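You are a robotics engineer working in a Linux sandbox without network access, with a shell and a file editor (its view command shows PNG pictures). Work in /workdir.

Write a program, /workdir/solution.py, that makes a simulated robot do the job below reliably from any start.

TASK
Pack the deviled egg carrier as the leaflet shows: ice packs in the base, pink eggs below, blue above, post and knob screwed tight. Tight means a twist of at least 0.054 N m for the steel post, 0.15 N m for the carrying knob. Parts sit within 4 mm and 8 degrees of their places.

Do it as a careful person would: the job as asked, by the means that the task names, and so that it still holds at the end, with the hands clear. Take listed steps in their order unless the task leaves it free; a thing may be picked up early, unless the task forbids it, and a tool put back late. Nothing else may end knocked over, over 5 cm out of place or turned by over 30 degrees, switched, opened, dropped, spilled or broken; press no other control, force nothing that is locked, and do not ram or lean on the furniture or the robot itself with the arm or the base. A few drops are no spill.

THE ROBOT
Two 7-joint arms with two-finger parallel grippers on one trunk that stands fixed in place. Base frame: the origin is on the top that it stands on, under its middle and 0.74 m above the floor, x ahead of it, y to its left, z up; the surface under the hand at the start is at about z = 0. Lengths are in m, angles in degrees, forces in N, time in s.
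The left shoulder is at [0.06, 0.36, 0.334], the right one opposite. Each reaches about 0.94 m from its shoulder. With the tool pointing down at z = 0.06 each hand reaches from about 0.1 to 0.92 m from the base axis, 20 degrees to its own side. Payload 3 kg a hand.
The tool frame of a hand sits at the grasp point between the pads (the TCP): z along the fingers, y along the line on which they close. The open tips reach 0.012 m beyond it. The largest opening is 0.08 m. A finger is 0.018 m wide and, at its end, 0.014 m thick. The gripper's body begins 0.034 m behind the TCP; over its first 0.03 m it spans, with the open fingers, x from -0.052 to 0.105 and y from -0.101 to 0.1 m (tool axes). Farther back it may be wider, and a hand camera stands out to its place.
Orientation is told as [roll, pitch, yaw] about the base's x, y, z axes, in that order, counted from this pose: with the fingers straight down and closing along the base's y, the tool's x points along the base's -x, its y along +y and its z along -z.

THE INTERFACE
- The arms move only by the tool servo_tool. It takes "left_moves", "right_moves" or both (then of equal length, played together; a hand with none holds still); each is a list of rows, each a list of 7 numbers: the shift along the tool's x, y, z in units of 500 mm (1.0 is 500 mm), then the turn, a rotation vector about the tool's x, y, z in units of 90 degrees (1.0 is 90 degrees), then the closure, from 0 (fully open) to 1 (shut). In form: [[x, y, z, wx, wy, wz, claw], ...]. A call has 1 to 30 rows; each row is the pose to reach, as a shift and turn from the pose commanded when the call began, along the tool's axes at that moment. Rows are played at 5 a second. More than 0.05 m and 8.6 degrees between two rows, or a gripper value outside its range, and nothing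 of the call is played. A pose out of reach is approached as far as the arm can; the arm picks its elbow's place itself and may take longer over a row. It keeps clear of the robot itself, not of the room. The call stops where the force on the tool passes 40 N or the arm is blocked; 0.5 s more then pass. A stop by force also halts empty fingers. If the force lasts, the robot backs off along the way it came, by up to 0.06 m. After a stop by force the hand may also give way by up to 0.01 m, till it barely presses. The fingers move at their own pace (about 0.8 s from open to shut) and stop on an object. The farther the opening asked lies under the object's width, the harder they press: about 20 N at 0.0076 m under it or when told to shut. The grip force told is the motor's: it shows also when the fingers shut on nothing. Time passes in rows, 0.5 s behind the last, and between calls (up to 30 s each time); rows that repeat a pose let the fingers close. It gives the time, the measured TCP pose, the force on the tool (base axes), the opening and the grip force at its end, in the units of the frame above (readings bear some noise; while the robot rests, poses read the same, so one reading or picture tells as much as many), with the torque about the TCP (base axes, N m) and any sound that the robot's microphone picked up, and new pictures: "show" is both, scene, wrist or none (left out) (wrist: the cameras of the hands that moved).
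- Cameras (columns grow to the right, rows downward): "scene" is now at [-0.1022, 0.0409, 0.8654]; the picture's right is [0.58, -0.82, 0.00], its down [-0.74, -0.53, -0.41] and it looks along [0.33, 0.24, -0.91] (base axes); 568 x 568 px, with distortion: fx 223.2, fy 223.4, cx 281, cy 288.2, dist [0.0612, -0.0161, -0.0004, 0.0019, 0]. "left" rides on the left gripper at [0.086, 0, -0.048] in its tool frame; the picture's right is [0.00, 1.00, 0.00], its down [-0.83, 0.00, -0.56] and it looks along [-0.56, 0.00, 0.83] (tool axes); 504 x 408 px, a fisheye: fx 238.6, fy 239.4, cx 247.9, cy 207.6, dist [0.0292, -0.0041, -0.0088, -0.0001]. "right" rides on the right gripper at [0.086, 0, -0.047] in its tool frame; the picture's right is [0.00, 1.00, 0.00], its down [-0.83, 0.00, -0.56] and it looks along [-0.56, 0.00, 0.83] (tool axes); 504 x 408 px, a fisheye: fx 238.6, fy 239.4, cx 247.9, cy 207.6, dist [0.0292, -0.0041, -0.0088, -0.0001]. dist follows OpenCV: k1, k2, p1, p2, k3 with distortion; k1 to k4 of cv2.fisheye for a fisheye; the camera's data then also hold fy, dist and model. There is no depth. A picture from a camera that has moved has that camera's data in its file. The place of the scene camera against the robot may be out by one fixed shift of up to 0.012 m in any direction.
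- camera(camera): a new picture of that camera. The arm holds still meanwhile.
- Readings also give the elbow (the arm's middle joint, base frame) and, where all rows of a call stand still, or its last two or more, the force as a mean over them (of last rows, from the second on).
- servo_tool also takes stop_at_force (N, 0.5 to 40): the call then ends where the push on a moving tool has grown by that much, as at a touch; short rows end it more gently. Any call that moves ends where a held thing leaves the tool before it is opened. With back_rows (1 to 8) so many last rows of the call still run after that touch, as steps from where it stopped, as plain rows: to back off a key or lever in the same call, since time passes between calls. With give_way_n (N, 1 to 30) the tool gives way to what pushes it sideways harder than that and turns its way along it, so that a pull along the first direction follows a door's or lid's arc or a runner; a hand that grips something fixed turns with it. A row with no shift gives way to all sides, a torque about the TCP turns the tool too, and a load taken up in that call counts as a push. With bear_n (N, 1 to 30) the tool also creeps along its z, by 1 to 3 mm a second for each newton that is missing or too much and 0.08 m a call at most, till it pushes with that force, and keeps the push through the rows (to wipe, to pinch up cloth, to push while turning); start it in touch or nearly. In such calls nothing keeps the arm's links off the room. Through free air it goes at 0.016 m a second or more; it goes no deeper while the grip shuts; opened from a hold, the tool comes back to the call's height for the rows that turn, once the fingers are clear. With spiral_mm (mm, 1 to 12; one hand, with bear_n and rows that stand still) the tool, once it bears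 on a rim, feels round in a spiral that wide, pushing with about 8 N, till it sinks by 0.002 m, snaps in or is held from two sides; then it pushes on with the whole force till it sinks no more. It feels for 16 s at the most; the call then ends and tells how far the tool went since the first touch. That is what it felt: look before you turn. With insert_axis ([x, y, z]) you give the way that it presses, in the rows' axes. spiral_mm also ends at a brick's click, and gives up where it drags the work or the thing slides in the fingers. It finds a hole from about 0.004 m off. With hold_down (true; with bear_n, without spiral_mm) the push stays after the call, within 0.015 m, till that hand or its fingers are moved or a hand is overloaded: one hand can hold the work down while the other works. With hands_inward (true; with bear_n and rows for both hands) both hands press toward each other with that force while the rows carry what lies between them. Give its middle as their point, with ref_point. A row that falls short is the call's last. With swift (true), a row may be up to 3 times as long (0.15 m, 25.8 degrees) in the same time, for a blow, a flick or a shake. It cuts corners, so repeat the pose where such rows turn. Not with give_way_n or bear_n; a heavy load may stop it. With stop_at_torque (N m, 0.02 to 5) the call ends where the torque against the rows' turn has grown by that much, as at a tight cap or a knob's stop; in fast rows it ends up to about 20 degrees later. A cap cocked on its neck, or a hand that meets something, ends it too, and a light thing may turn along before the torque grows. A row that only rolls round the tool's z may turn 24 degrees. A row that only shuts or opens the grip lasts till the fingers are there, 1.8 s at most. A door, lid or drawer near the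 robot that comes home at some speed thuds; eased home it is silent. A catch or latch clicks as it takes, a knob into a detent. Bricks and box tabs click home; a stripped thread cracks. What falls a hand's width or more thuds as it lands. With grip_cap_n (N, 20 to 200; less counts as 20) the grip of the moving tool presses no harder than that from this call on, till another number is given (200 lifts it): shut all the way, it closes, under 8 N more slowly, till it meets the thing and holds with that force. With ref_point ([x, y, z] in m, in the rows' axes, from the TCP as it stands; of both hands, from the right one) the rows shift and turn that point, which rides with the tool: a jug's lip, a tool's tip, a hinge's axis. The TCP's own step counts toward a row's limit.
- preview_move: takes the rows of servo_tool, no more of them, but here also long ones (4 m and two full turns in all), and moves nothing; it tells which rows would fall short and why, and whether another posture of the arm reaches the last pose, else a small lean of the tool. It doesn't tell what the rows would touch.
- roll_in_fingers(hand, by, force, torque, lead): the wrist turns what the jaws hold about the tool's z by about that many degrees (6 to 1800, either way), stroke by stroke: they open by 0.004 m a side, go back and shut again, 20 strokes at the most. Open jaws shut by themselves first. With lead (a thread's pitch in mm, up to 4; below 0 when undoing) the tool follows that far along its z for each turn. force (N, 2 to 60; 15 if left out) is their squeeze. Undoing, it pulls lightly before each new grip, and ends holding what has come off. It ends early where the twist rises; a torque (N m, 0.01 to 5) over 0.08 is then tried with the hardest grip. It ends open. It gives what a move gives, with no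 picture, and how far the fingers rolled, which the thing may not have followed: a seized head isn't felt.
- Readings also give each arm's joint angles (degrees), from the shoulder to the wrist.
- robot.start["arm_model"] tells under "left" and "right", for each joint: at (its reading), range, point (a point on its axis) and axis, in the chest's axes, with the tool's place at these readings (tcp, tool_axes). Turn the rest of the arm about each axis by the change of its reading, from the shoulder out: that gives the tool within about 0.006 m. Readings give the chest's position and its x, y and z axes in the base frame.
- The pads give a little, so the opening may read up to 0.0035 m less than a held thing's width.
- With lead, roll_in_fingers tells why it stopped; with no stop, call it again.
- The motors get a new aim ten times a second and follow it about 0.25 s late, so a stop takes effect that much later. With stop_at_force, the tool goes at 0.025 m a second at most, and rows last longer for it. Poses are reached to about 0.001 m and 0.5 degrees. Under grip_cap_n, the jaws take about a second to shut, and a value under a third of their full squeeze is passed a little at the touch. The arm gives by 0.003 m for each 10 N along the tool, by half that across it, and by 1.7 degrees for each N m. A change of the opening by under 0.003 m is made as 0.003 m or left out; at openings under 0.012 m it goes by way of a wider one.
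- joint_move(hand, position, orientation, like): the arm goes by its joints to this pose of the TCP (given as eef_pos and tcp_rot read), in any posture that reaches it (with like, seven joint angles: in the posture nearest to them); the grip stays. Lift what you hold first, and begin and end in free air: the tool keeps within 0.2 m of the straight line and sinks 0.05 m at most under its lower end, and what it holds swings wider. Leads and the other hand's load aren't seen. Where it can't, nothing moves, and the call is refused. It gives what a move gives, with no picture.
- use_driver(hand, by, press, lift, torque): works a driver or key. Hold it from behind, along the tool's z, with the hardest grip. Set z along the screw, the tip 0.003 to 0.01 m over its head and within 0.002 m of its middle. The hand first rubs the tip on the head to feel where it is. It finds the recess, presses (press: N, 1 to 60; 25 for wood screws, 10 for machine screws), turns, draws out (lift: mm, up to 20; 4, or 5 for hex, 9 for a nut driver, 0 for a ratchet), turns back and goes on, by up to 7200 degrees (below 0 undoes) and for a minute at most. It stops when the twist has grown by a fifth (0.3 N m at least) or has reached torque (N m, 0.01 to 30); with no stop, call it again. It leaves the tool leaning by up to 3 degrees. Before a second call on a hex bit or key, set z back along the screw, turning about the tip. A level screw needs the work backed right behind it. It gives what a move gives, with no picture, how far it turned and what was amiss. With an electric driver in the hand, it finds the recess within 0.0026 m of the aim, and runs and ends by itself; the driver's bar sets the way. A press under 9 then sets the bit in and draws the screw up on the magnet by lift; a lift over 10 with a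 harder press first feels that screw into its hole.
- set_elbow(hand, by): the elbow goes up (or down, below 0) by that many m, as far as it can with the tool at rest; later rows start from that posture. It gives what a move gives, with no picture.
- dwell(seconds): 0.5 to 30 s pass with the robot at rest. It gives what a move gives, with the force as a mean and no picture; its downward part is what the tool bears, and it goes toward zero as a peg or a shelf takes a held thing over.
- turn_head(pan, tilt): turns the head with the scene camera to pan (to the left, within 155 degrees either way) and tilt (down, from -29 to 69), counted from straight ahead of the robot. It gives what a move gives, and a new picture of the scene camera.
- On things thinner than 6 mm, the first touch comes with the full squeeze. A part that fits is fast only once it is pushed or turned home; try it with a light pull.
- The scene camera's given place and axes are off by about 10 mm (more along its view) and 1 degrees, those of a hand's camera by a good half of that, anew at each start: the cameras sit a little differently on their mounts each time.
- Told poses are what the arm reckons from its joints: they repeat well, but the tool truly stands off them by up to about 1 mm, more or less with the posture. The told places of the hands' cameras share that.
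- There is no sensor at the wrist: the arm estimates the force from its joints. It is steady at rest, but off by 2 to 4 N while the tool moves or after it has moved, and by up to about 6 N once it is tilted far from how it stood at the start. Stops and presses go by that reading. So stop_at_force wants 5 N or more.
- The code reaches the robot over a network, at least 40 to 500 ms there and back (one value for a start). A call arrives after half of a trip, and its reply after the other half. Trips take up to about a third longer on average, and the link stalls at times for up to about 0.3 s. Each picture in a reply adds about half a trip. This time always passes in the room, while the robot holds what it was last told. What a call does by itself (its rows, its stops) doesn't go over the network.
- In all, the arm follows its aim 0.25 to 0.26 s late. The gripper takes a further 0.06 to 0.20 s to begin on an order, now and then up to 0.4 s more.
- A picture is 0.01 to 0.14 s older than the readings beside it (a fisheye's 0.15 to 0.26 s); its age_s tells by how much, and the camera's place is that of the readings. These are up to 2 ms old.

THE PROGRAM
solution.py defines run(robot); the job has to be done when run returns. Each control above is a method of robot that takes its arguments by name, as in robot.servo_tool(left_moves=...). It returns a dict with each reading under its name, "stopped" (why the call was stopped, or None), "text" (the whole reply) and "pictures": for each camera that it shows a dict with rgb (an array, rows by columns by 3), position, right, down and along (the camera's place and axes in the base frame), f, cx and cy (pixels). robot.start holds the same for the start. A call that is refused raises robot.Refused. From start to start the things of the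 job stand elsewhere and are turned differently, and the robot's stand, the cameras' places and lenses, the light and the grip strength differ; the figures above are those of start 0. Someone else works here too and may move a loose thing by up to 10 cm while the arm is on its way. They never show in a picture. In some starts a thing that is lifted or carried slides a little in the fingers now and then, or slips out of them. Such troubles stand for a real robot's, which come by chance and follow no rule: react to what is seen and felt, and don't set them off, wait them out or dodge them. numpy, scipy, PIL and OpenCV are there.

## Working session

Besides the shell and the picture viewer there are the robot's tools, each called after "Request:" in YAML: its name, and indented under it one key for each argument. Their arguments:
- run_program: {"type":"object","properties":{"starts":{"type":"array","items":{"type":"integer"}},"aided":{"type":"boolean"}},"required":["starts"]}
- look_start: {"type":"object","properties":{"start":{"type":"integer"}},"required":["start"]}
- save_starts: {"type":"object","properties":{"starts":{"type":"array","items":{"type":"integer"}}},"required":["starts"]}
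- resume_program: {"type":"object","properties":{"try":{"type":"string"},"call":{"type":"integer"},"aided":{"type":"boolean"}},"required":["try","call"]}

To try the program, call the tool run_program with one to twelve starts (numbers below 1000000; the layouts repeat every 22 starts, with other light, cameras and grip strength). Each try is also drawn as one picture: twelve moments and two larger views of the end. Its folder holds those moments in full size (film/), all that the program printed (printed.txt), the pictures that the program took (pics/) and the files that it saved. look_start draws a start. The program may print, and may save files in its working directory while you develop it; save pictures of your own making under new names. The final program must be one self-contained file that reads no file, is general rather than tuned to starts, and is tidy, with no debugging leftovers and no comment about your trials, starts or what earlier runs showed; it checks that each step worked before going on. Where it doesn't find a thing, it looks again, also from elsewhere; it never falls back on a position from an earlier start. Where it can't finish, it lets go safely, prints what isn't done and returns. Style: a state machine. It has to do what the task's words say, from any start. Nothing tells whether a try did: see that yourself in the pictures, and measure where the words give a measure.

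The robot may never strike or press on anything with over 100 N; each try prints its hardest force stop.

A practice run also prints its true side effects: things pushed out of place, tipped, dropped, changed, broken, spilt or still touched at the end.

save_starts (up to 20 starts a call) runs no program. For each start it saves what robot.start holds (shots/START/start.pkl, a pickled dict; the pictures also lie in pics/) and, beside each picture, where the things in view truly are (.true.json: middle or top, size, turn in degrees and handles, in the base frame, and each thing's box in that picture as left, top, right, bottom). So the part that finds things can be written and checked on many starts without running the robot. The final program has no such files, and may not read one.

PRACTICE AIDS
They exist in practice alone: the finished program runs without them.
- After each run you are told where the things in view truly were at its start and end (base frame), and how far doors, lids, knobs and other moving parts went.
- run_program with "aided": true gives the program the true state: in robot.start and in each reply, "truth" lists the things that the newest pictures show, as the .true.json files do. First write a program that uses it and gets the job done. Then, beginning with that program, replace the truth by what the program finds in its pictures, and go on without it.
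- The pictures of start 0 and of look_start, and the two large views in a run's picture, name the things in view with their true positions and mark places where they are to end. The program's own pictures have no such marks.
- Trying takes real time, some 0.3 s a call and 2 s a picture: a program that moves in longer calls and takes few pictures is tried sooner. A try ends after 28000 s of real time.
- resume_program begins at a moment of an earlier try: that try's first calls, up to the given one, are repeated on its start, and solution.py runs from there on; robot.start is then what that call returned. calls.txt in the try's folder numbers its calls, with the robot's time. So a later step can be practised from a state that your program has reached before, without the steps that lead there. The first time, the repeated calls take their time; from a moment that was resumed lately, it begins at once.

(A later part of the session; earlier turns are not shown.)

```bash
cd /workdir; cat src/h_plan.py
```

```text
# ---------------------------------------------------------------------------------------------------------------------
# Planning: which hand takes a thing how, and by way of which spot
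# ---------------------------------------------------------------------------------------------------------------------

HOVER = .075
FINGER_TIP = .012
AWKWARD = 4.5
SMALL_PARTS = (PACK, TRAY, PINK, BLUE, KNOB)


@dataclass(frozen=True, eq=False)
class Grip:
    tool: np.ndarray  # the tool's pose in the thing's frame
    width: float
    cost: float


@dataclass(frozen=True, eq=False)
class Handling:
    grips: list
    play: float            # how much wider than the thing the fingers open to take it
    release: float         # how much wider they open to let it go
    rise: float = .04      # the straight lift that takes it clear


def grips(height, yaws, leans, width, along=0., cost=0.):
    return [Grip(pose(along, 0, height, yaw) @ DOWN @ pose(pitch=lean), width, cost + (lean / 40) ** 2 + (lean < 0) / 2)
            for yaw in yaws for lean in leans]


def egg_grips(yaw):
    width = np.hypot(.0537 * np.sin(np.radians(yaw)), .041 * np.cos(np.radians(yaw)))
    cost = (abs(wrapped(yaw, 90)) / 20) ** 1.5 + .7 * abs(np.sin(np.radians(yaw)))
    return [grip for height, extra in ((.02, 0), (.023, .6))
            for grip in grips(height, [yaw], (0, 15, 30, 45, 55, -15), width, cost=cost + extra)]


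def pack_grips(along, roll):
    """Grips beside the middle, where a finger clears the base's boss. A rolled hand keeps off a leaflet's stand."""
    rolled = pose(z=.017, roll=roll) @ pose(z=-.017)
    return [Grip(rolled @ grip.tool, grip.width, grip.cost + (roll / 12) ** 2)
            for grip in grips(.022, (0, 180), (0, 15, -15), .0293, along)]


def fallen_grips(fall):
    """Grips on a toppled part that lean to either side, so that the hand has room to turn it."""
    return [Grip(fall.ground @ pose(pitch=lean) @ pose(yaw=half) @ DOWN @ pose(z=-back), fall.width,
                 (lean / 40) ** 2 + 150 * back)
            for lean, half, back in itertools.product(range(-55, 56, 10), (0, 180), (0, .003, .006))]


ALL_ROUND = range(0, 360, 15)
# The hubs of trays and cover are eight-sided: held by two flats, they cannot creep round in the fingers.
CORNERS = np.arange(0, 360, 45)
FLATS = CORNERS + 22.5
EGG_HANDLING = Handling([grip for yaw in ALL_ROUND for grip in egg_grips(yaw)], .013, .007)
HANDLING = {
    BASE: Handling(grips(.025, (80, 90, 100, 260, 270, 280), (0, 10, 20, -10), .024), .012, .011, .045),
    PACK: Handling([grip for along in (-.026, .026) for roll in (0, 10, -10, 14, -14)
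                    for grip in pack_grips(along, roll)], .012, .005),
    TRAY: Handling(grips(.04, FLATS, (0, 12, 24, -12), .02)
                   + grips(.04, CORNERS, (0, 12, 24), .0215, cost=2), .02, .012),
    PINK: EGG_HANDLING,
    BLUE: EGG_HANDLING,
    POST: Handling(grips(.099, ALL_ROUND, (0, 15, 30, 45, -15), .0113), .022, .018, .05),
    COVER: Handling(grips(.1065, FLATS, (0,), .0313) + grips(.1085, FLATS, (12, -12), .0313, cost=1)
                    + grips(.1065, CORNERS, (0,), .0338, cost=4), .02, .016),
    KNOB: Handling(grips(.025, ALL_ROUND, (0, 12, 24, 38, 52, -12), .0367), .018, .014),
}
ON_PACK = PACK.tiers[0][2] + FINGER_TIP
DRAGS = [(pose(yaw=yaw) @ (length, 0, 0, 0))[:3] for length in (.006, .015, .03, .045) for yaw in ALL_ROUND[::2]]


def handling_of(thing):
    handling, fall = HANDLING[thing.kind], fall_of(thing.kind, thing.frame)
    return replace(handling, grips=fallen_grips(fall)) if fall else handling


def fingertips_on(pack):
    """Shut fingers on the upper face of an ice pack, best side by side along it."""
    _, half_width, height, _ = PACK.tiers[0]
    side = 90 * round(np.degrees(np.arctan2(*pack.frame[2, 1:3])) / 90)
    face = pose(z=height / 2, roll=-side) @ pose(z=half_width if side % 180 else height / 2)
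    return Handling([replace(grip, tool=face @ grip.tool) for yaw in ALL_ROUND[::2]
                     for grip in grips(FINGER_TIP, [yaw], (0, 20, 35), 0., cost=np.cos(np.radians(yaw)) ** 2)], 0., 0.)


@dataclass(frozen=True, eq=False)
class Goal:
    frames: list           # poses, all as good, at which a thing may be let go
    rise: float = .04      # from how far above it is lowered
    inside: tuple = ()     # things into which the fingers reach
    square: tuple = ()     # the tool's axes that have to be square to the thing's upright


@dataclass(frozen=True, eq=False)
class Landing:
    """A tool pose at a thing, with the postures before and after: drawn back empty, and raised with the load."""
    tool: np.ndarray
    hover: np.ndarray
    raised: np.ndarray
    cost: float


@dataclass(frozen=True, eq=False)
class Plan:
    hand: str
    thing: Thing
    grip: Grip
    goal: Goal
    take: Landing
    put: Landing
    cost: float


def load_balls(kind, in_tool):
    """Small balls spread through a held thing, in the tool's frame."""
    points = []
    for half_x, half_y, top, corner in kind.tiers:
        steps = [np.linspace(-half, half, 2 * int(half / .03) + 3) for half in (half_x - .003, half_y - .003)]
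        grid = np.array(list(itertools.product(*steps, np.linspace(.004, top - .003, int(top / .04) + 2))))
        points.append(grid[plan_distance(grid, np.array([0, 0, 0, half_x, half_y, corner]))[0] < 0])
    points = carried(in_tool, np.vstack(points))
    return np.column_stack([points, np.full(len(points), .0035)])


def like_turns(kind):
    """Turns that leave a kind of thing as it was."""
    return [SAME, HALF_TURN] if kind.turns else [pose(yaw=yaw) for yaw in ALL_ROUND[::2]]


def carrier_box(frame, grown=0.):
    """The room that the carrier takes while it is packed."""
    return box(frame, .079 + grown, .071 + grown, .105, .004 + grown)


def rim_of(base):
    """The walls and the boss of the base, between which the fingers can reach for an ice pack."""
    half_x, half_y, top, _ = BASE.tiers[0]
    walls = [box(base.frame @ pose(yaw=yaw) @ pose(out - .0015), .0015, wide, top)
             for yaw, (out, wide) in zip(range(0, 360, 90), [(half_x, half_y), (half_y, half_x)] * 2)]
    return walls + [box(base.frame, .008, .008, top, .008)]


def unease(hand, places):
    """How far places on the table lie outside the ring in which an arm works well with the tool upright."""
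    reach = np.linalg.norm(np.asarray(places)[..., :2] - SHOULDER[hand][:2], axis=-1)
    return (.36 - reach).clip(0) + (reach - .68).clip(0)


def handier(frame):
    """The hand that works best at a place."""
    return min(HANDS, key=lambda hand: unease(hand, frame[:3, 3]))


def landings(space, tool, rise, estimate):
    """A few unlike ways for the arm to land at a tool pose."""
    found, options = [], space.free_postures(tool)
    least = strain(postures(space.hand, tool)).min()
    for _ in range(8):
        if not len(options) or len(found) > 2:
            break
        joints, unlike = options[0], 10
        ends = [nearest_posture(space.hand, end, joints, 45)
                for end in (tool @ pose(z=-HOVER), shifted(tool, (0, 0, rise)))]
        if all(end is not None for end in ends):
            gap = space.arm_gap(link_frames(space.hand, [joints, *ends])).min()
            if gap > 0:
                cost = estimate + strain([joints, *ends]).max() - least + max(0., 1 - gap / .02)
                found.append(Landing(tool, *ends, cost))
                unlike = 60
        options = options[np.abs(options - joints).max(1) > unlike]
    return found


@dataclass(eq=False)
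class Take:
    """One way to take a thing up. The arm's postures are only worked out once they are wanted."""
    space: Space
    grip: Grip
    tool: np.ndarray
    rise: float
    estimate: float

    @cached_property
    def landings(self):
        return landings(self.space, self.tool, self.rise, self.estimate)


def easiest(takes):
    """The way to take a thing that costs least once the arm's postures are worked out, and that cost."""
    best = None, np.inf
    for take in takes:
        if take.estimate < best[1] - .2:
            best = min([best] + [(take, landing.cost) for landing in take.landings], key=lambda each: each[1])
    return best


class Planner:
    def __init__(self, table, parked):
        self.table, self.parked = table, parked
        self.shunned = []  # hands and tool poses at which something went wrong

    def space(self, hand, without=(), extra=(), **options):
        return Space(hand, self.table.walls, [*self.table.boxes(without), *extra], self.parked[OTHER[hand]], **options)

    def loaded_space(self, hand, thing, in_tool, opening):
        return self.space(hand, self.riders(thing), opening=opening, load=load_balls(thing.kind, in_tool),
                          load_up=in_tool[:3, 2])

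    def riders(self, thing):
        return self.table.stack if thing in self.table.stack else [thing]

    def estimates(self, space, tools, openings, rise):
        """For tool poses, a lower bound of the cost of landing there: infinite where hand or reach forbid it."""
        tracks = np.stack([tools @ pose(z=-back) for back in (0, .02, .045, HOVER)]
                          + [shifted(tools, (0, 0, rise * share)) for share in (.4, 1)], 1)
        shapes = np.array([hand_shape(opening) for opening in openings])[:, None]
        costs = np.full(len(tools), np.inf)
        for i in np.flatnonzero(space.tool_gap(tracks[:, :1], shapes)[:, 0] > 0):
            options = postures(space.hand, tools[i])
            if len(options) and (gap := space.tool_gap(tracks[i], shapes[i]).min()) > 0:
                setbacks = sum(hand == space.hand and apart(tool, tools[i]) < .02 and turn_between(tool, tools[i]) < 25
                               for hand, tool in self.shunned)
                to_trunk = ball_gap(placed_balls(tracks[i], shapes[i]), TRUNK_BALLS).min()
                costs[i] = (strain(options).min() + 2 * max(0., 1 - gap / .007) ** 2
                            + 20 * max(0., 1 - to_trunk / .03) ** 2 + 2 * setbacks ** 2)
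        return costs

    def takes(self, thing, extra=(), without=(), handling=None):
        """The ways to take a thing up, the likeliest first."""
        handling, found = handling or handling_of(thing), []
        tools = np.array([thing.frame @ grip.tool for grip in handling.grips])
        openings = [grip.width + handling.play for grip in handling.grips]
        if thing.kind is PACK:
            extra, without = [*extra, *rim_of(self.table.base)], [*without, self.table.base]
        for hand in HANDS:
            space = self.space(hand, [*self.riders(thing), *without], extra)
            costs = self.estimates(space, tools, openings, handling.rise)
            found += [Take(space, grip, tool, handling.rise, cost + grip.cost)
                      for cost, grip, tool in zip(costs, handling.grips, tools) if cost < np.inf]
        return sorted(found, key=lambda take: take.estimate)

    def direct(self, thing, goal, takes, joints=None, limit=np.inf):
        """The cheapest plan to bring a thing to a goal in one grip. Given the arms' joints, the routes are checked.

        The search works out a take, then a tool pose at the goal, then the routes, always where the cost is least.
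        """
        spaces = {hand: self.space(hand, [*self.riders(thing), *goal.inside]) for hand in HANDS}
        order, routes = itertools.count(), 0
        queue = [(take.estimate, next(order), take) for take in takes
                 if all(abs(take.grip.tool[2, axis]) < .01 for axis in goal.square)]
        while queue and queue[0][0] < limit and routes < 6 and next(order) < 2500:
            item = heapq.heappop(queue)[2]
            if isinstance(item, Plan):
                if joints is None or self.has_routes(item, joints[item.hand]):
                    return item
                routes += 1
            elif isinstance(item, Take):
                tools = np.array(goal.frames) @ item.grip.tool
                openings = [item.grip.width + HANDLING[thing.kind].release] * len(tools)
                costs = self.estimates(spaces[item.space.hand], tools, openings, goal.rise) if item.landings else ()
                for cost, tool in sorted(zip(costs, tools), key=lambda each: each[0])[:4]:
                    heapq.heappush(queue, (item.landings[0].cost + cost, next(order), (item, tool, cost)))
            else:
                take, tool, cost = item
                hand = take.space.hand
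                for up, down in itertools.product(take.landings, landings(spaces[hand], tool, goal.rise, cost)):
                    change = np.abs(up.raised - down.raised)
                    if change[:6].max() < 130:
                        plan = Plan(hand, thing, take.grip, goal, up, down, up.cost + down.cost + change.max() / 300)
                        heapq.heappush(queue, (plan.cost, next(order), plan))
        return None

    def has_routes(self, plan, joints):
        empty = self.space(plan.hand, opening=plan.grip.width + HANDLING[plan.thing.kind].play)
        loaded = self.loaded_space(plan.hand, plan.thing, np.linalg.inv(plan.grip.tool), plan.grip.width)
        return bool(loaded.route(plan.take.raised, plan.put.raised) and empty.route(joints, plan.take.hover))

    def free_spots(self, thing, hands, kept_free):
        """Poses on the bare table where a thing has room, within easy reach of some hands; the best first."""
        boxes = np.array(ROBOT_FEET + self.table.boxes([thing]) + list(kept_free))
        xs, ys = np.arange(.1, self.table.walls[0] - .12, .015), np.arange(-.3, self.table.walls[1] - .08, .015)
        places, spots = table_grid(xs, ys).reshape(-1, 3), []
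        for yaw in (0, 45, 90, 135) if thing.kind.turns else (0,):
            underside = load_balls(thing.kind, pose(yaw=yaw))
            underside = underside[underside[:, 2] == underside[:, 2].min()]
            gaps = box_gap(np.pad(places, ((0, 0), (0, 1)))[:, None] + underside, boxes)
            costs = (15 * sum(unease(hand, places) for hand in hands) - 25 * gaps
                     + np.linalg.norm(places - thing.frame[:3, 3], axis=1))
            costs[gaps < .01] = np.inf
            for _ in range(6):
                best = np.argmin(costs)
                if costs[best] < np.inf:
                    spots.append((costs[best], pose(*places[best], yaw)))
                    costs[np.linalg.norm(places - places[best], axis=1) < .05] = np.inf
        return [frame for _, frame in sorted(spots, key=lambda spot: spot[0])]

    def by_way_of_spot(self, thing, goal, takes, joints, kept_free, limit=np.inf):
        """The plan that sets a thing down on a spot from which it gets to its goal well, or None."""
        take = easiest(takes)[0]
        if not take or thing.kind in (BASE, POST):
            return None
        hands = {take.space.hand, handier(goal.frames[0])}
        best, lying, found = None, thing.frame, 0
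        for spot in self.free_spots(thing, hands, kept_free)[:16]:
            first = self.direct(thing, Goal([spot @ turn for turn in like_turns(thing.kind)]), takes, joints, limit - 1)
            if first:
                thing.frame = spot
                second = self.direct(thing, goal, self.takes(thing), limit=limit - first.cost)
                thing.frame = lying
                if second:
                    best, limit, found = first, first.cost + second.cost, found + 1
            if found > 1:
                break
        return best

    def setting_aside(self, thing, place, joints, kept_free=()):
        """The plan that takes a thing to a spot from which it can later be brought to the carrier's place, or None."""
        above = Goal([shifted(place, (0, 0, .11))])
        return self.by_way_of_spot(thing, above, self.takes(thing), joints, [carrier_box(place, .05), *kept_free])

    def unblocking(self, thing, joints, limit):
        """The plan that sets aside a small part which keeps the hands from taking a thing more cheaply, or None."""
        small = [other for other in self.table.loose if other.kind in SMALL_PARTS and other is not thing]
        take, cost = easiest(self.takes(thing, without=small))
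        if cost >= limit:
            return None
        lane = box(level(take.tool @ pose(z=-.1)), .17, .13, .1)
        opening = take.grip.width + HANDLING[thing.kind].play
        for blocker in small:
            space = self.space(take.space.hand, [thing] + [other for other in small if other is not blocker])
            estimate = self.estimates(space, take.tool[None], [opening], take.rise)[0]
            if estimate == np.inf or not landings(space, take.tool, take.rise, estimate):
                plan = self.setting_aside(blocker, self.table.base.frame, joints, [lane])
                if plan:
                    return plan
        return None

    def turning_up(self, thing, places, joints=None):
        """The plan that lets a toppled part go at one of some places so that it falls upright or less toppled."""
        kind, lying = thing.kind, thing.frame
        turns = like_turns(kind) if kind is PACK or tilt_of(lying) < 20 else [SAME]
        for left, turn in itertools.product(fall_of(kind, lying).lefts, turns[::len(turns) // 6 or 1]):
            thing.frame = lying @ turn
            goal = Goal(np.array(places) @ fall_of(kind, thing.frame).rest(left))
            if plan := self.direct(thing, goal, self.takes(thing), joints):
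                return plan
        return None

    def righting(self, thing, joints):
        """The next move, if any, that gets a toppled part up: at once, by way of a better place, or by making room."""
        spots = self.free_spots(thing, [handier(thing.frame)], [carrier_box(self.table.base.frame, .03)])[:12]
        places = [spot @ turn for spot in spots for turn in like_turns(thing.kind)[::1 if thing.kind.turns else 3]]
        if plan := places and self.turning_up(thing, places, joints):
            return plan
        lying, takes, found = thing.frame, self.takes(thing), []
        for place in places if takes else ():
            frame = place @ fall_of(thing.kind, lying).rest()
            if len(found) < 3 and (first := self.direct(thing, Goal([frame]), takes, joints)):
                thing.frame = frame
                if second := self.turning_up(thing, places[:8]):
                    found.append((first.cost + second.cost, first))
                thing.frame = lying
        if found:
            return min(found, key=lambda each: each[0])[1]
        slid = self.dragging(thing, self.roomier(thing), joints) if thing.kind is PACK else None
        return slid or self.unblocking(thing, joints, np.inf)

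    def roomier(self, pack):
        """Poses to which an ice pack can slide, and at which the fingers get round it; the best first."""
        lying, found, base = pack.frame, [], self.table.base
        shape, boxes = load_balls(PACK, SAME), np.array(ROBOT_FEET + rim_of(base) + self.table.boxes([pack, base]))
        for by in DRAGS:
            gaps = box_gap(placed_balls(between(lying, shifted(lying, by), (0, .3, .6, 1)), shape), boxes)
            if gaps.min() > min(gaps[0], .004) - .0005:
                pack.frame = shifted(lying, by)
                found.append((easiest(self.takes(pack))[1] + 30 * np.linalg.norm(by), pack.frame))
        pack.frame = lying
        return [frame for cost, frame in sorted(found, key=lambda each: each[0])[:4] if cost < np.inf]

    def dragging(self, pack, places, joints):
        """The plan that slides an ice pack under the fingertips to the first of some poses that it can, or None."""
        tips = self.takes(pack, handling=fingertips_on(pack))
        inside = self.table.stack[:1] if apart(pack.frame, self.table.base.frame) < .07 else ()
        return first_of(self.direct(pack, Goal([place], inside=inside), tips, joints) for place in places)

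    def upright_over(self, thing, height, opening):
        """The hand and the landing that set the tool upright at some height in a packed part, with room to turn it."""
        yaws = FLATS if thing.kind is TRAY else ALL_ROUND
        tools, found = np.array([thing.frame @ pose(z=height, yaw=yaw) @ DOWN for yaw in yaws]), []
        for hand in HANDS:
            space = self.space(hand, [thing, self.table.base])
            for tool, cost in zip(tools, self.estimates(space, tools, [opening] * len(tools), HOVER)):
                for landing in landings(space, tool, HOVER, cost) if cost < np.inf else ():
                    off_middle = abs(landing.hover[6] - (JOINT_LOW[6] + JOINT_HIGH[6]) / 2)
                    found.append((landing.cost + off_middle / 60 + 30 * unease(hand, tool[:3, 3]), hand, landing))
        if not found:
            raise Trouble(f'no hand gets at the {thing.kind.name} from above')
        return min(found, key=lambda each: each[0])[1:]

    def toward(self, things, goal, joints):
        """The next move that brings one of some like things to a goal or nearer to it, or None."""
        takes = {thing: self.takes(thing) for thing in things}
        at_hand = sorted((thing for thing in things if takes[thing]), key=lambda thing: takes[thing][0].estimate)
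        best, kept_free = None, [carrier_box(self.table.base.frame, .03)]
        for thing in at_hand:
            best = self.direct(thing, goal, takes[thing], joints, best.cost - .5 if best else np.inf) or best
        for thing in at_hand if not best or best.cost > AWKWARD else ():
            first = self.by_way_of_spot(thing, goal, takes[thing], joints, kept_free, best.cost if best else np.inf)
            if first:
                best = first
                break
        for thing in things if not best or best.take.cost > AWKWARD else ():
            first = self.unblocking(thing, joints, best.take.cost - 1.5 if best else np.inf)
            if first:
                return first
        return best
```

```bash
cd /workdir; cat src/k_job.py
```

```text
# ---------------------------------------------------------------------------------------------------------------------
# The state machine
# ---------------------------------------------------------------------------------------------------------------------

TRIES = 7
MOVES = 24
THREAD_PITCH_MM = 1.25
SQUARE = 1.5
SKEWS = [pose(yaw=yaw) for yaw in (0, 7, -7, 14, -14)]


@dataclass(frozen=True)
class Thread:
    turns: int    # full turns after which it must have come home
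    stop: float   # the twist in N m at which the running-in ends
    extra: float  # the further turn that makes it tight


THREADS = {POST: Thread(8, .1, 30), KNOB: Thread(12, .2, 60)}


class Packer(Worker):
    """Each state is a method that returns the next state. Trouble in any of them leads to a recovery."""

    def __init__(self, robot):
        super().__init__(robot)
        self.step = None
        self.tuned = False
        self.failures = self.moves = 0  # since the job last got on

    def run(self):
        state = self.get_bearings
        while state:
            try:
                state = state()
            except Exception as trouble:  # whatever went wrong, nothing is to be left hanging in the fingers
                self.say(f'trouble in {state.__name__}: {trouble}')
                state = self.after_trouble(state, trouble)

    def after_trouble(self, state, trouble):
        self.failures += 1
        if state in (self.take, self.drag, self.put):
            if state == self.put:
                self.planner.shunned.append((self.plan.hand, self.plan.put.tool))
            if state != self.put or isinstance(trouble, Setback):
                self.planner.shunned.append((self.plan.hand, self.plan.take.tool))
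            self.table.mishandled.add(self.plan.thing.kind)
        if state == self.give_up:
            return None
        if self.failures >= TRIES or not self.planner:
            return self.give_up
        return self.retry if isinstance(trouble, Setback) and self.tuned and self.failures % 2 else self.recover

    def say(self, words):
        print(f'{self.rig.state["time"]:5.0f} s  {words}')

    def got_on(self, words):
        self.say(words)
        self.failures = self.moves = 0
        self.planner.shunned.clear()

    def pack(self, thing, step):
        seat = nearest_seat(thing, step, self.table)
        skew = wrapped(yaw_of(thing.frame) - yaw_of(seat), 180) if len(self.table.stack) == UPPER_TRAY else 0
        thing.frame = seat @ pose(yaw=skew)
        self.table.loose.remove(thing)
        self.table.stack.append(thing)
        self.got_on(f'{step.name} is in place')

    # Finding ---------------------------------------------------------------------------------------------------------

    def get_bearings(self):
        """Finds the walls, before any arm moves."""
        rig = self.rig
        views = [rig.view_of(hand, rig.state['pictures'][hand]) for hand in HANDS]
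        for pan in (None, 35, 0, 65):
            if pan is not None:
                views.append(rig.view_of('scene', rig.call('turn_head', pan=pan, tilt=60)['pictures']['scene']))
            learn_wood(views)
            walls = find_walls(views)
            if walls is not None:
                break
        else:
            raise Trouble('the walls are not to be seen')
        self.table = Table(walls - .012)
        for hand in HANDS:
            self.parked[hand] = Space(hand, self.table.walls, []).free_postures(pose(*PARKING[hand]) @ DOWN, .01)[0]
        self.planner = Planner(self.table, self.parked)
        return self.survey

    def survey(self):
        """Looks over the table with both hand cameras, and again from other sides while a part is missing."""
        table, views = self.table, []
        for _ in range(2):
            views += self.look_round()
            if not self.tuned:
                self.tune(views)
            missing = take_stock(views, table)
            if not missing:
                break
            self.say('not found: ' + ', '.join(kind.name for kind in missing))
        if BASE in missing:
            raise Trouble('the base is not to be found')
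        for thing in table.loose:
            if toppled(thing.frame):
                self.inspect(thing, views)
        return self.choose

    def tune(self, views):
        """Learns how the hand cameras sit: from the survey's views, then also from close ones of base and trays."""
        table = self.table
        calibrate(views, shared_details(views))
        learn_wood(views)
        walls = find_walls(views)
        table.walls = table.walls if walls is None else walls
        take_stock(views, table)
        if table.stack:
            things = [table.base, *table.lying(TRAY)]
            for hand in HANDS[::-1]:
                nearest = min(things, key=lambda thing: abs(np.hypot(*(thing.frame[:3, 3] - SHOULDER[hand])[:2]) - .45))
                views = views + self.circle(hand, nearest.frame, lean=0, distance=.22, count=3)
            calibrate(views, shared_details(views), things)
            self.tuned = True

    def choose(self):
        """Picks what is to be done next."""
        table, step = self.table, next_step(self.table)
        self.moves += 1
        if self.moves > MOVES:
            return self.give_up
        if table.stack[-1].kind in THREADS and not table.stack[-1].home:
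            return self.screw
        if not step:
            return self.finish
        for thing in table.lying(step.kind):
            if sits(thing, step, table, strict=self.failures < 2):
                self.pack(thing, step)
                return self.choose
        if step.kind is COVER and not table.stack[UPPER_TRAY].home:
            return self.square_up
        self.plan, self.step = next_move(self.planner, {hand: self.rig.joints(hand) for hand in HANDS})
        if self.plan is None:
            raise Trouble(f'no way is found to bring the {step.name} to its place')
        if self.step and step.kind is TRAY and any(thing.kind is PACK and not thing.home for thing in table.stack):
            return self.press
        return self.take if self.plan.grip.width else self.drag

    # Moving a thing --------------------------------------------------------------------------------------------------

    def take(self):
        """Looks at the thing from close by, then grips and lifts it."""
        rig, table, plan = self.rig, self.table, self.plan
        hand, thing, handling = plan.hand, plan.thing, HANDLING[plan.thing.kind]
        self.reach(hand, plan.take.hover, plan.grip.width + handling.play)
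        change = SAME if toppled(thing.frame) else self.look_before_taking(hand, thing)
        tool = change @ plan.take.tool
        if apart(tool, plan.take.tool) > .006 or turn_between(tool, plan.take.tool) > 12:
            return self.choose
        self.approach(hand, tool)
        self.grip(hand, thing, plan.grip.width)
        self.taken_at = tool
        self.lift(self.step.rise if self.step and astray(thing, table) else handling.rise)
        return self.put

    def look_before_taking(self, hand, thing):
        """How a thing under the hand has moved from where it was thought to be. The post is told by its block."""
        views = [self.rig.look(hand)]
        if thing.kind is not POST:
            return self.look_for(thing, views, FLAT if tilt_of(thing.frame) < 1 else FREE / 4)
        block = min(self.table.lying(BLOCK), key=lambda block: apart(block.frame, thing.frame))
        return self.table.note(thing, self.look_for(block, views) @ thing.frame)

    def put(self):
        """Carries the thing to its goal, aims by one picture of both, lowers it and lets go."""
        rig, table, plan, step = self.rig, self.table, self.plan, self.step
        hand, thing, space = plan.hand, plan.thing, self.loaded_space()
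        self.travel(hand, self.viewpoint(space), space)
        self.check_hold()
        view, planned = rig.look(hand), np.linalg.inv(plan.grip.tool)
        in_tool, aim = self.in_hand(view), plan.put.tool @ planned
        if step:
            aim = self.look_for_guide(view) @ aim
        self.travel(hand, plan.put.raised, space)
        tool = aim @ np.linalg.inv(planned if in_tool is None else in_tool)
        if not step:
            self.lower(tool, plan.goal.rise, .006)
        elif step.kind is PACK:
            self.slot_in(tool, aim, step.rise, step.slack)
        else:
            self.lower(tool, step.rise, step.slack)
            self.settle(tool, aim)
        table.note(thing, aim)
        self.let_go(hand, plan.grip.width + HANDLING[thing.kind].release)
        if step:
            return self.check
        if toppled(aim) or tilt_of(aim) > 9:
            self.say(f'{thing.kind.name} is turned over')
            return self.survey
        table.note(thing, level(aim, 0.))
        self.look_for(thing, [rig.look(hand)])
        self.say(f'{thing.kind.name} is set down elsewhere')
        return self.choose

    def drag(self):
        """Slides an ice pack along under shut fingers that bear on its top."""
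        rig, plan = self.rig, self.plan
        hand, pack = plan.hand, plan.thing
        self.reach(hand, plan.take.hover, 0.)
        tool = self.look_for(pack, [rig.look(hand)]) @ plan.take.tool
        rig.glide(hand, tool @ pose(z=-.03))
        self.feel_to(hand, tool @ pose(z=.003))
        start = rig.tool(hand)
        end = shifted(start, (plan.put.tool - plan.take.tool)[:3, 3])
        rig.slide(hand, [start] * 4 + [end] * 2, step=.002, bear_n=TOUCH, insert_axis=(-start[2, :3]).tolist())
        self.table.note(pack, shifted(pack.frame, (rig.tool(hand) - tool)[:3, 3]))
        self.let_go(hand, 0.)
        self.say('ice pack is slid along')
        if toppled(pack.frame):
            return self.survey
        self.look_for(pack, [rig.look(hand)])
        return self.choose

    def settle(self, tool, frame):
        """Brings a lowered part to rest on its seat before it is let go."""
        hand, kind = self.plan.hand, self.step.kind
        if len(self.table.stack) == LOWER_TRAY:
            self.work_in(hand, TRAY, frame, tool[2, 3])
        elif kind is COVER and self.rig.tool(hand)[2, 3] - tool[2, 3] > SEATED:
            if not self.work_in(hand, COVER, frame, tool[2, 3] + .002):
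                raise Trouble('the cover stays on the rim of the base')
        elif kind is KNOB:
            self.turn(hand, 90, bear_n=5)

    def viewpoint(self, space):
        """The posture from which the hand's camera sees the goal: over it, or drawn back if the load would hide it."""
        plan = self.plan
        if self.step and plan.thing.kind in (TRAY, COVER):
            over = tool_at(plan.hand, plan.put.raised)
            for back, up in itertools.product((.11, .08, .05), (.02, .06)):
                tool = shifted(over, pose(yaw=yaw_of(over))[:3, :3] @ (-back, 0, up))
                joints = nearest_posture(plan.hand, tool, plan.put.raised)
                if joints is not None and space.gap(joints) > .01:
                    return joints
        return plan.put.raised

    def look_for_guide(self, view):
        """How the part that the held thing goes on has moved.

        A view past a broad load only half counts. A hand that took its load up lying down has no view of that part.
        """
        guide = self.table.stack[self.step.guide]
        was, askew = guide.frame, toppled(self.taken_at @ np.linalg.inv(self.plan.grip.tool))
        if askew or (self.step.kind is COVER and sighted(guide, [view], self.table) is None):
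            return SAME
        self.look_for(guide, [view])
        if self.step.kind in (TRAY, COVER) and apart(was, guide.frame) < .004 and turn_between(was, guide.frame) < 2.5:
            self.table.note(guide, between(was, guide.frame, [.5])[0])
        return guide.frame @ np.linalg.inv(was)

    def check(self):
        """Looks whether the thing that was let go sits in its place: a broad or doubtful one from further sides too.

        Post, cover and knob were felt to go down to their seats; screwing and the last look check them again.
        """
        table, step, thing, hand = self.table, self.step, self.plan.thing, self.plan.hand
        if thing.kind in (POST, COVER, KNOB):
            self.pack(thing, step)
            return self.choose
        views = [self.rig.look(hand)]
        if thing.kind is TRAY or not (self.look_at_seat(views) and sits(thing, step, table, strict=True)):
            if not self.look_at_seat(views + self.circle(hand, table.base.frame, *(5, .22) * (thing.kind in EGGS))):
                raise Trouble(f'the {step.name} is not seen in its place')
        if not sits(thing, step, table, strict=self.failures < 2):
            raise Setback(f'the {step.name} does not sit right')
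        return self.choose

    def look_at_seat(self, views):
        """Takes note of how the thing that was let go lies on the carrier. Tells if it is seen."""
        table, step, thing = self.table, self.step, self.plan.thing
        thing.frame = nearest_seat(thing, step, table)
        thing.frame = self.look_for(table.stack[step.guide], views) @ thing.frame
        doubt = FREE / ((4, 4, 4, 1, 1, 4) if thing.kind in EGGS else 4)
        seen = sighted(thing, views, table, doubt, turns=SKEWS if thing.kind is TRAY else [SAME],
                       least=.7 if len(views) == 1 else .35)
        if seen is not None:
            thing.frame = seen
        return seen is not None

    # Work on the carrier ---------------------------------------------------------------------------------------------

    def press(self):
        """Feels with shut fingers whether an ice pack is down between its brackets, and works it in."""
        pack = next(thing for thing in self.table.stack if thing.kind is PACK and not thing.home)
        hand, landing = self.planner.upright_over(pack, ON_PACK, 0.)
        self.reach(hand, landing.hover, 0.)
        tool = self.look_for(self.table.base, [self.rig.look(hand)]) @ landing.tool
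        self.rig.glide(hand, tool @ pose(z=-.025))
        self.feel_to(hand, tool @ pose(z=.002))
        down = self.rig.tool(hand)[2, 3] - tool[2, 3] < SEATED / 2
        pack.home = down or self.work_in(hand, PACK, pack.frame, tool[2, 3])
        self.let_go(hand, 0.)
        if not pack.home:
            raise Setback('an ice pack stays caught on an edge')
        return self.choose

    def square_up(self):
        """Looks how the upper tray lies over the base, and turns it square so that the cover goes over both."""
        table, tray, grip = self.table, self.table.stack[UPPER_TRAY], HANDLING[TRAY].grips[0]
        opening = grip.width + HANDLING[TRAY].release
        hand, landing = self.planner.upright_over(tray, grip.tool[2, 3] + .004, opening)
        views = self.circle(hand, table.base.frame)
        change = self.look_for(table.base, views, turns=SKEWS[:3])
        seen = sighted(tray, views, table, turns=SKEWS)
        if seen is None:
            raise Trouble('the upper tray is not seen')
        table.note(tray, pose(*tray.frame[:3, 3], yaw_of(seen)), alone=True)
        skew = wrapped(yaw_of(seen) - yaw_of(table.base.frame), 180)
        tray.home = abs(skew) < SQUARE * (1 + self.moves / 6)
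        if not tray.home:
            self.reach(hand, landing.hover, opening)
            self.approach(hand, change @ landing.tool)
            self.grip(hand, tray, grip.width)
            self.turn(hand, skew)
            self.let_go(hand, opening)
            table.note(tray, tray.frame @ pose(yaw=-skew), alone=True)
        return self.choose

    def screw(self):
        """Runs the post or the knob in till it stops at once when tried again, then turns it tight."""
        rig, table, thing = self.rig, self.table, self.table.stack[-1]
        thread, handling = THREADS[thing.kind], HANDLING[thing.kind]
        grip = handling.grips[0]
        opening = grip.width + handling.play
        hand, landing = self.planner.upright_over(thing, grip.tool[2, 3] + .004, opening)
        self.reach(hand, landing.hover, opening)
        guide = table.stack[STEPS[len(table.stack) - 2].guide]
        tool = self.look_for(guide, [rig.look(hand)]) @ landing.tool
        self.approach(hand, tool)
        rig.set_opening(hand, 0.)
        if abs(rig.opening(hand) - grip.width) > .004:
            table.stack.remove(thing)
            raise Trouble(f'the {thing.kind.name} does not stand on its thread')
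        turned = 0.
        while turned < 360 * thread.turns:
            reply = rig.call('roll_in_fingers', hand=hand, by=720, force=15, torque=thread.stop, lead=THREAD_PITCH_MM)
            turned += max(reply['fingers rolled'], 90)
            tool[:3, 3] = rig.tool(hand)[:3, 3]
            rig.set_opening(hand, opening)
            rig.swing(hand, nearest_posture(hand, tool, landing.hover, 180))
            if reply['stopped'] and reply['fingers rolled'] < 30:
                break
        else:
            raise Trouble(f'the {thing.kind.name} does not come home')
        self.grip(hand, thing, grip.width)
        self.turn(hand, thread.extra, bear_n=8)
        self.let_go(hand, opening)
        thing.home = True
        self.got_on(f'{thing.kind.name} is tight')
        self.look_for(guide, [rig.look(hand)], turns=SKEWS)
        return self.choose

    # Ending ----------------------------------------------------------------------------------------------------------

    def finish(self):
        """Looks whether the knob has come down on the cover, and takes the hands away."""
        table, knob = self.table, self.table.stack[-1]
        views = self.circle(min(HANDS, key=lambda hand: self.rig.tool(hand)[2, 3]), table.base.frame)
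        self.look_for(table.base, views, turns=SKEWS)
        seen = sighted(knob, views, table, FREE / 4)
        if seen is None or seen[2, 3] > knob.frame[2, 3] + TOLERANCE:
            knob.home = False
            raise Setback('the knob is not seen down on the cover')
        for hand in HANDS:
            self.park(hand)
        self.say('the carrier is packed')

    def retry(self):
        """Puts back what is held and draws the hands clear."""
        if self.taken_at is not None:
            self.put_back()
        self.draw_back()
        return self.choose

    def recover(self):
        """The same, but then looks at the table afresh."""
        self.retry()
        for tray in self.table.stack[UPPER_TRAY:UPPER_TRAY + 1]:
            tray.home = False
        return self.survey

    def give_up(self):
        """Tells what is not done, lets go of what is held and takes the hands away."""
        stack = self.table.stack if self.table else []
        undone = [f'tightening the {thing.kind.name}' for thing in stack if thing.kind in THREADS and not thing.home]
        self.say('not done: ' + ', '.join(undone + [step.name for step in STEPS[max(len(stack) - 1, 0):]]))
        if self.planner:
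            with contextlib.suppress(Trouble):
                self.retry()
            if self.taken_at is not None:
                self.set_down()
            for hand in HANDS:
                self.park(hand)


def run(robot):
    Packer(robot).run()
```

```bash
cd /workdir; cat dev/replay.py; cat build.sh; ls runs/061_start1227 runs/061_start1227/pics | head -60; nproc
```

```text
"""replay.py RUN[,RUN] [true|own] [filters]: redoes the close fits with the current code; errors by group."""
import sys; sys.path.insert(0,'/workdir/dev')
from fits import *
from collections import defaultdict
G=defaultdict(list)
for name in sys.argv[1].split(','):
    R=Run(name)
    if sys.argv[2]=='true':
        for h,f in pickle.load(open(R.dir+'/true.pkl','rb')).items(): R.rig.cameras[h].fix=f
    for j,f in enumerate(R.fits):
        if len(f['views'])!=1: continue
        i=f['views'][0]; kind=KIND[f['kind']]; t=truth_of(R.log,i,kind,f['guess']); key=(f['state'],'held' if f['held'] else '',f['kind'],{1:'p',2:'p',3:'t',9:'u'}.get(f['step'],'') if kind is BASE else '')
        if t is None or not all(w in ' '.join(key) for w in sys.argv[3:]): continue
        th=Thing(kind,f['guess']); T=R.table(f); a=f.get('args',())
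        if 'args' not in f: a=(IN_HAND,) if f['held'] else (FREE/4,) if f['state']=='check' and kind not in (BASE,TRAY) else ()
        out=sighted(th,[R.view(i)],T,*a); G[key].append(err(kind,out,t))
for key,E in sorted(G.items()):
    A=np.abs([e for e in E if e is not None]).reshape(-1,6)
    print(f"{' '.join(key):28s} n{len(E):3d} none {len(E)-len(A)}",*(('rms',np.sqrt((A[:,:4]**2).mean(0)).round(1),'max',A[:,:4].max(0).round(1)) if len(A) else ()))
#!/bin/sh
cd /workdir; if [ "$1" = final ]; then cat src/*.py > solution.py; else cat src/*.py dev/rec.py > solution.py; fi; python3 -m pyflakes solution.py 2>/dev/null; python3 -c "import ast;ast.parse(open('solution.py').read())"; wc -l solution.py
runs/061_start1227:
calls.txt
film
film.png
pics
printed.txt
solution.py

runs/061_start1227/pics:
000_left.json
000_left.png
000_right.json
000_right.png
000_scene.json
000_scene.png
005_left.json
005_left.png
009_left.json
009_left.png
014_left.json
014_left.png
019_left.json
019_left.png
023_left.json
023_left.png
027_left.json
027_left.png
031_left.json
031_left.png
035_left.json
035_left.png
039_left.json
039_left.png
043_left.json
043_left.png
050_left.json
050_left.png
054_left.json
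054_left.png
058_left.json
058_left.png
062_left.json
062_left.png
067_left.json
067_left.png
072_left.json
072_left.png
075_left.json
075_left.png
080_left.json
080_left.png
083_left.json
083_left.png
087_left.json
087_left.png
091_left.json
091_left.png
096_left.json
096_left.png
099_left.json
2
```

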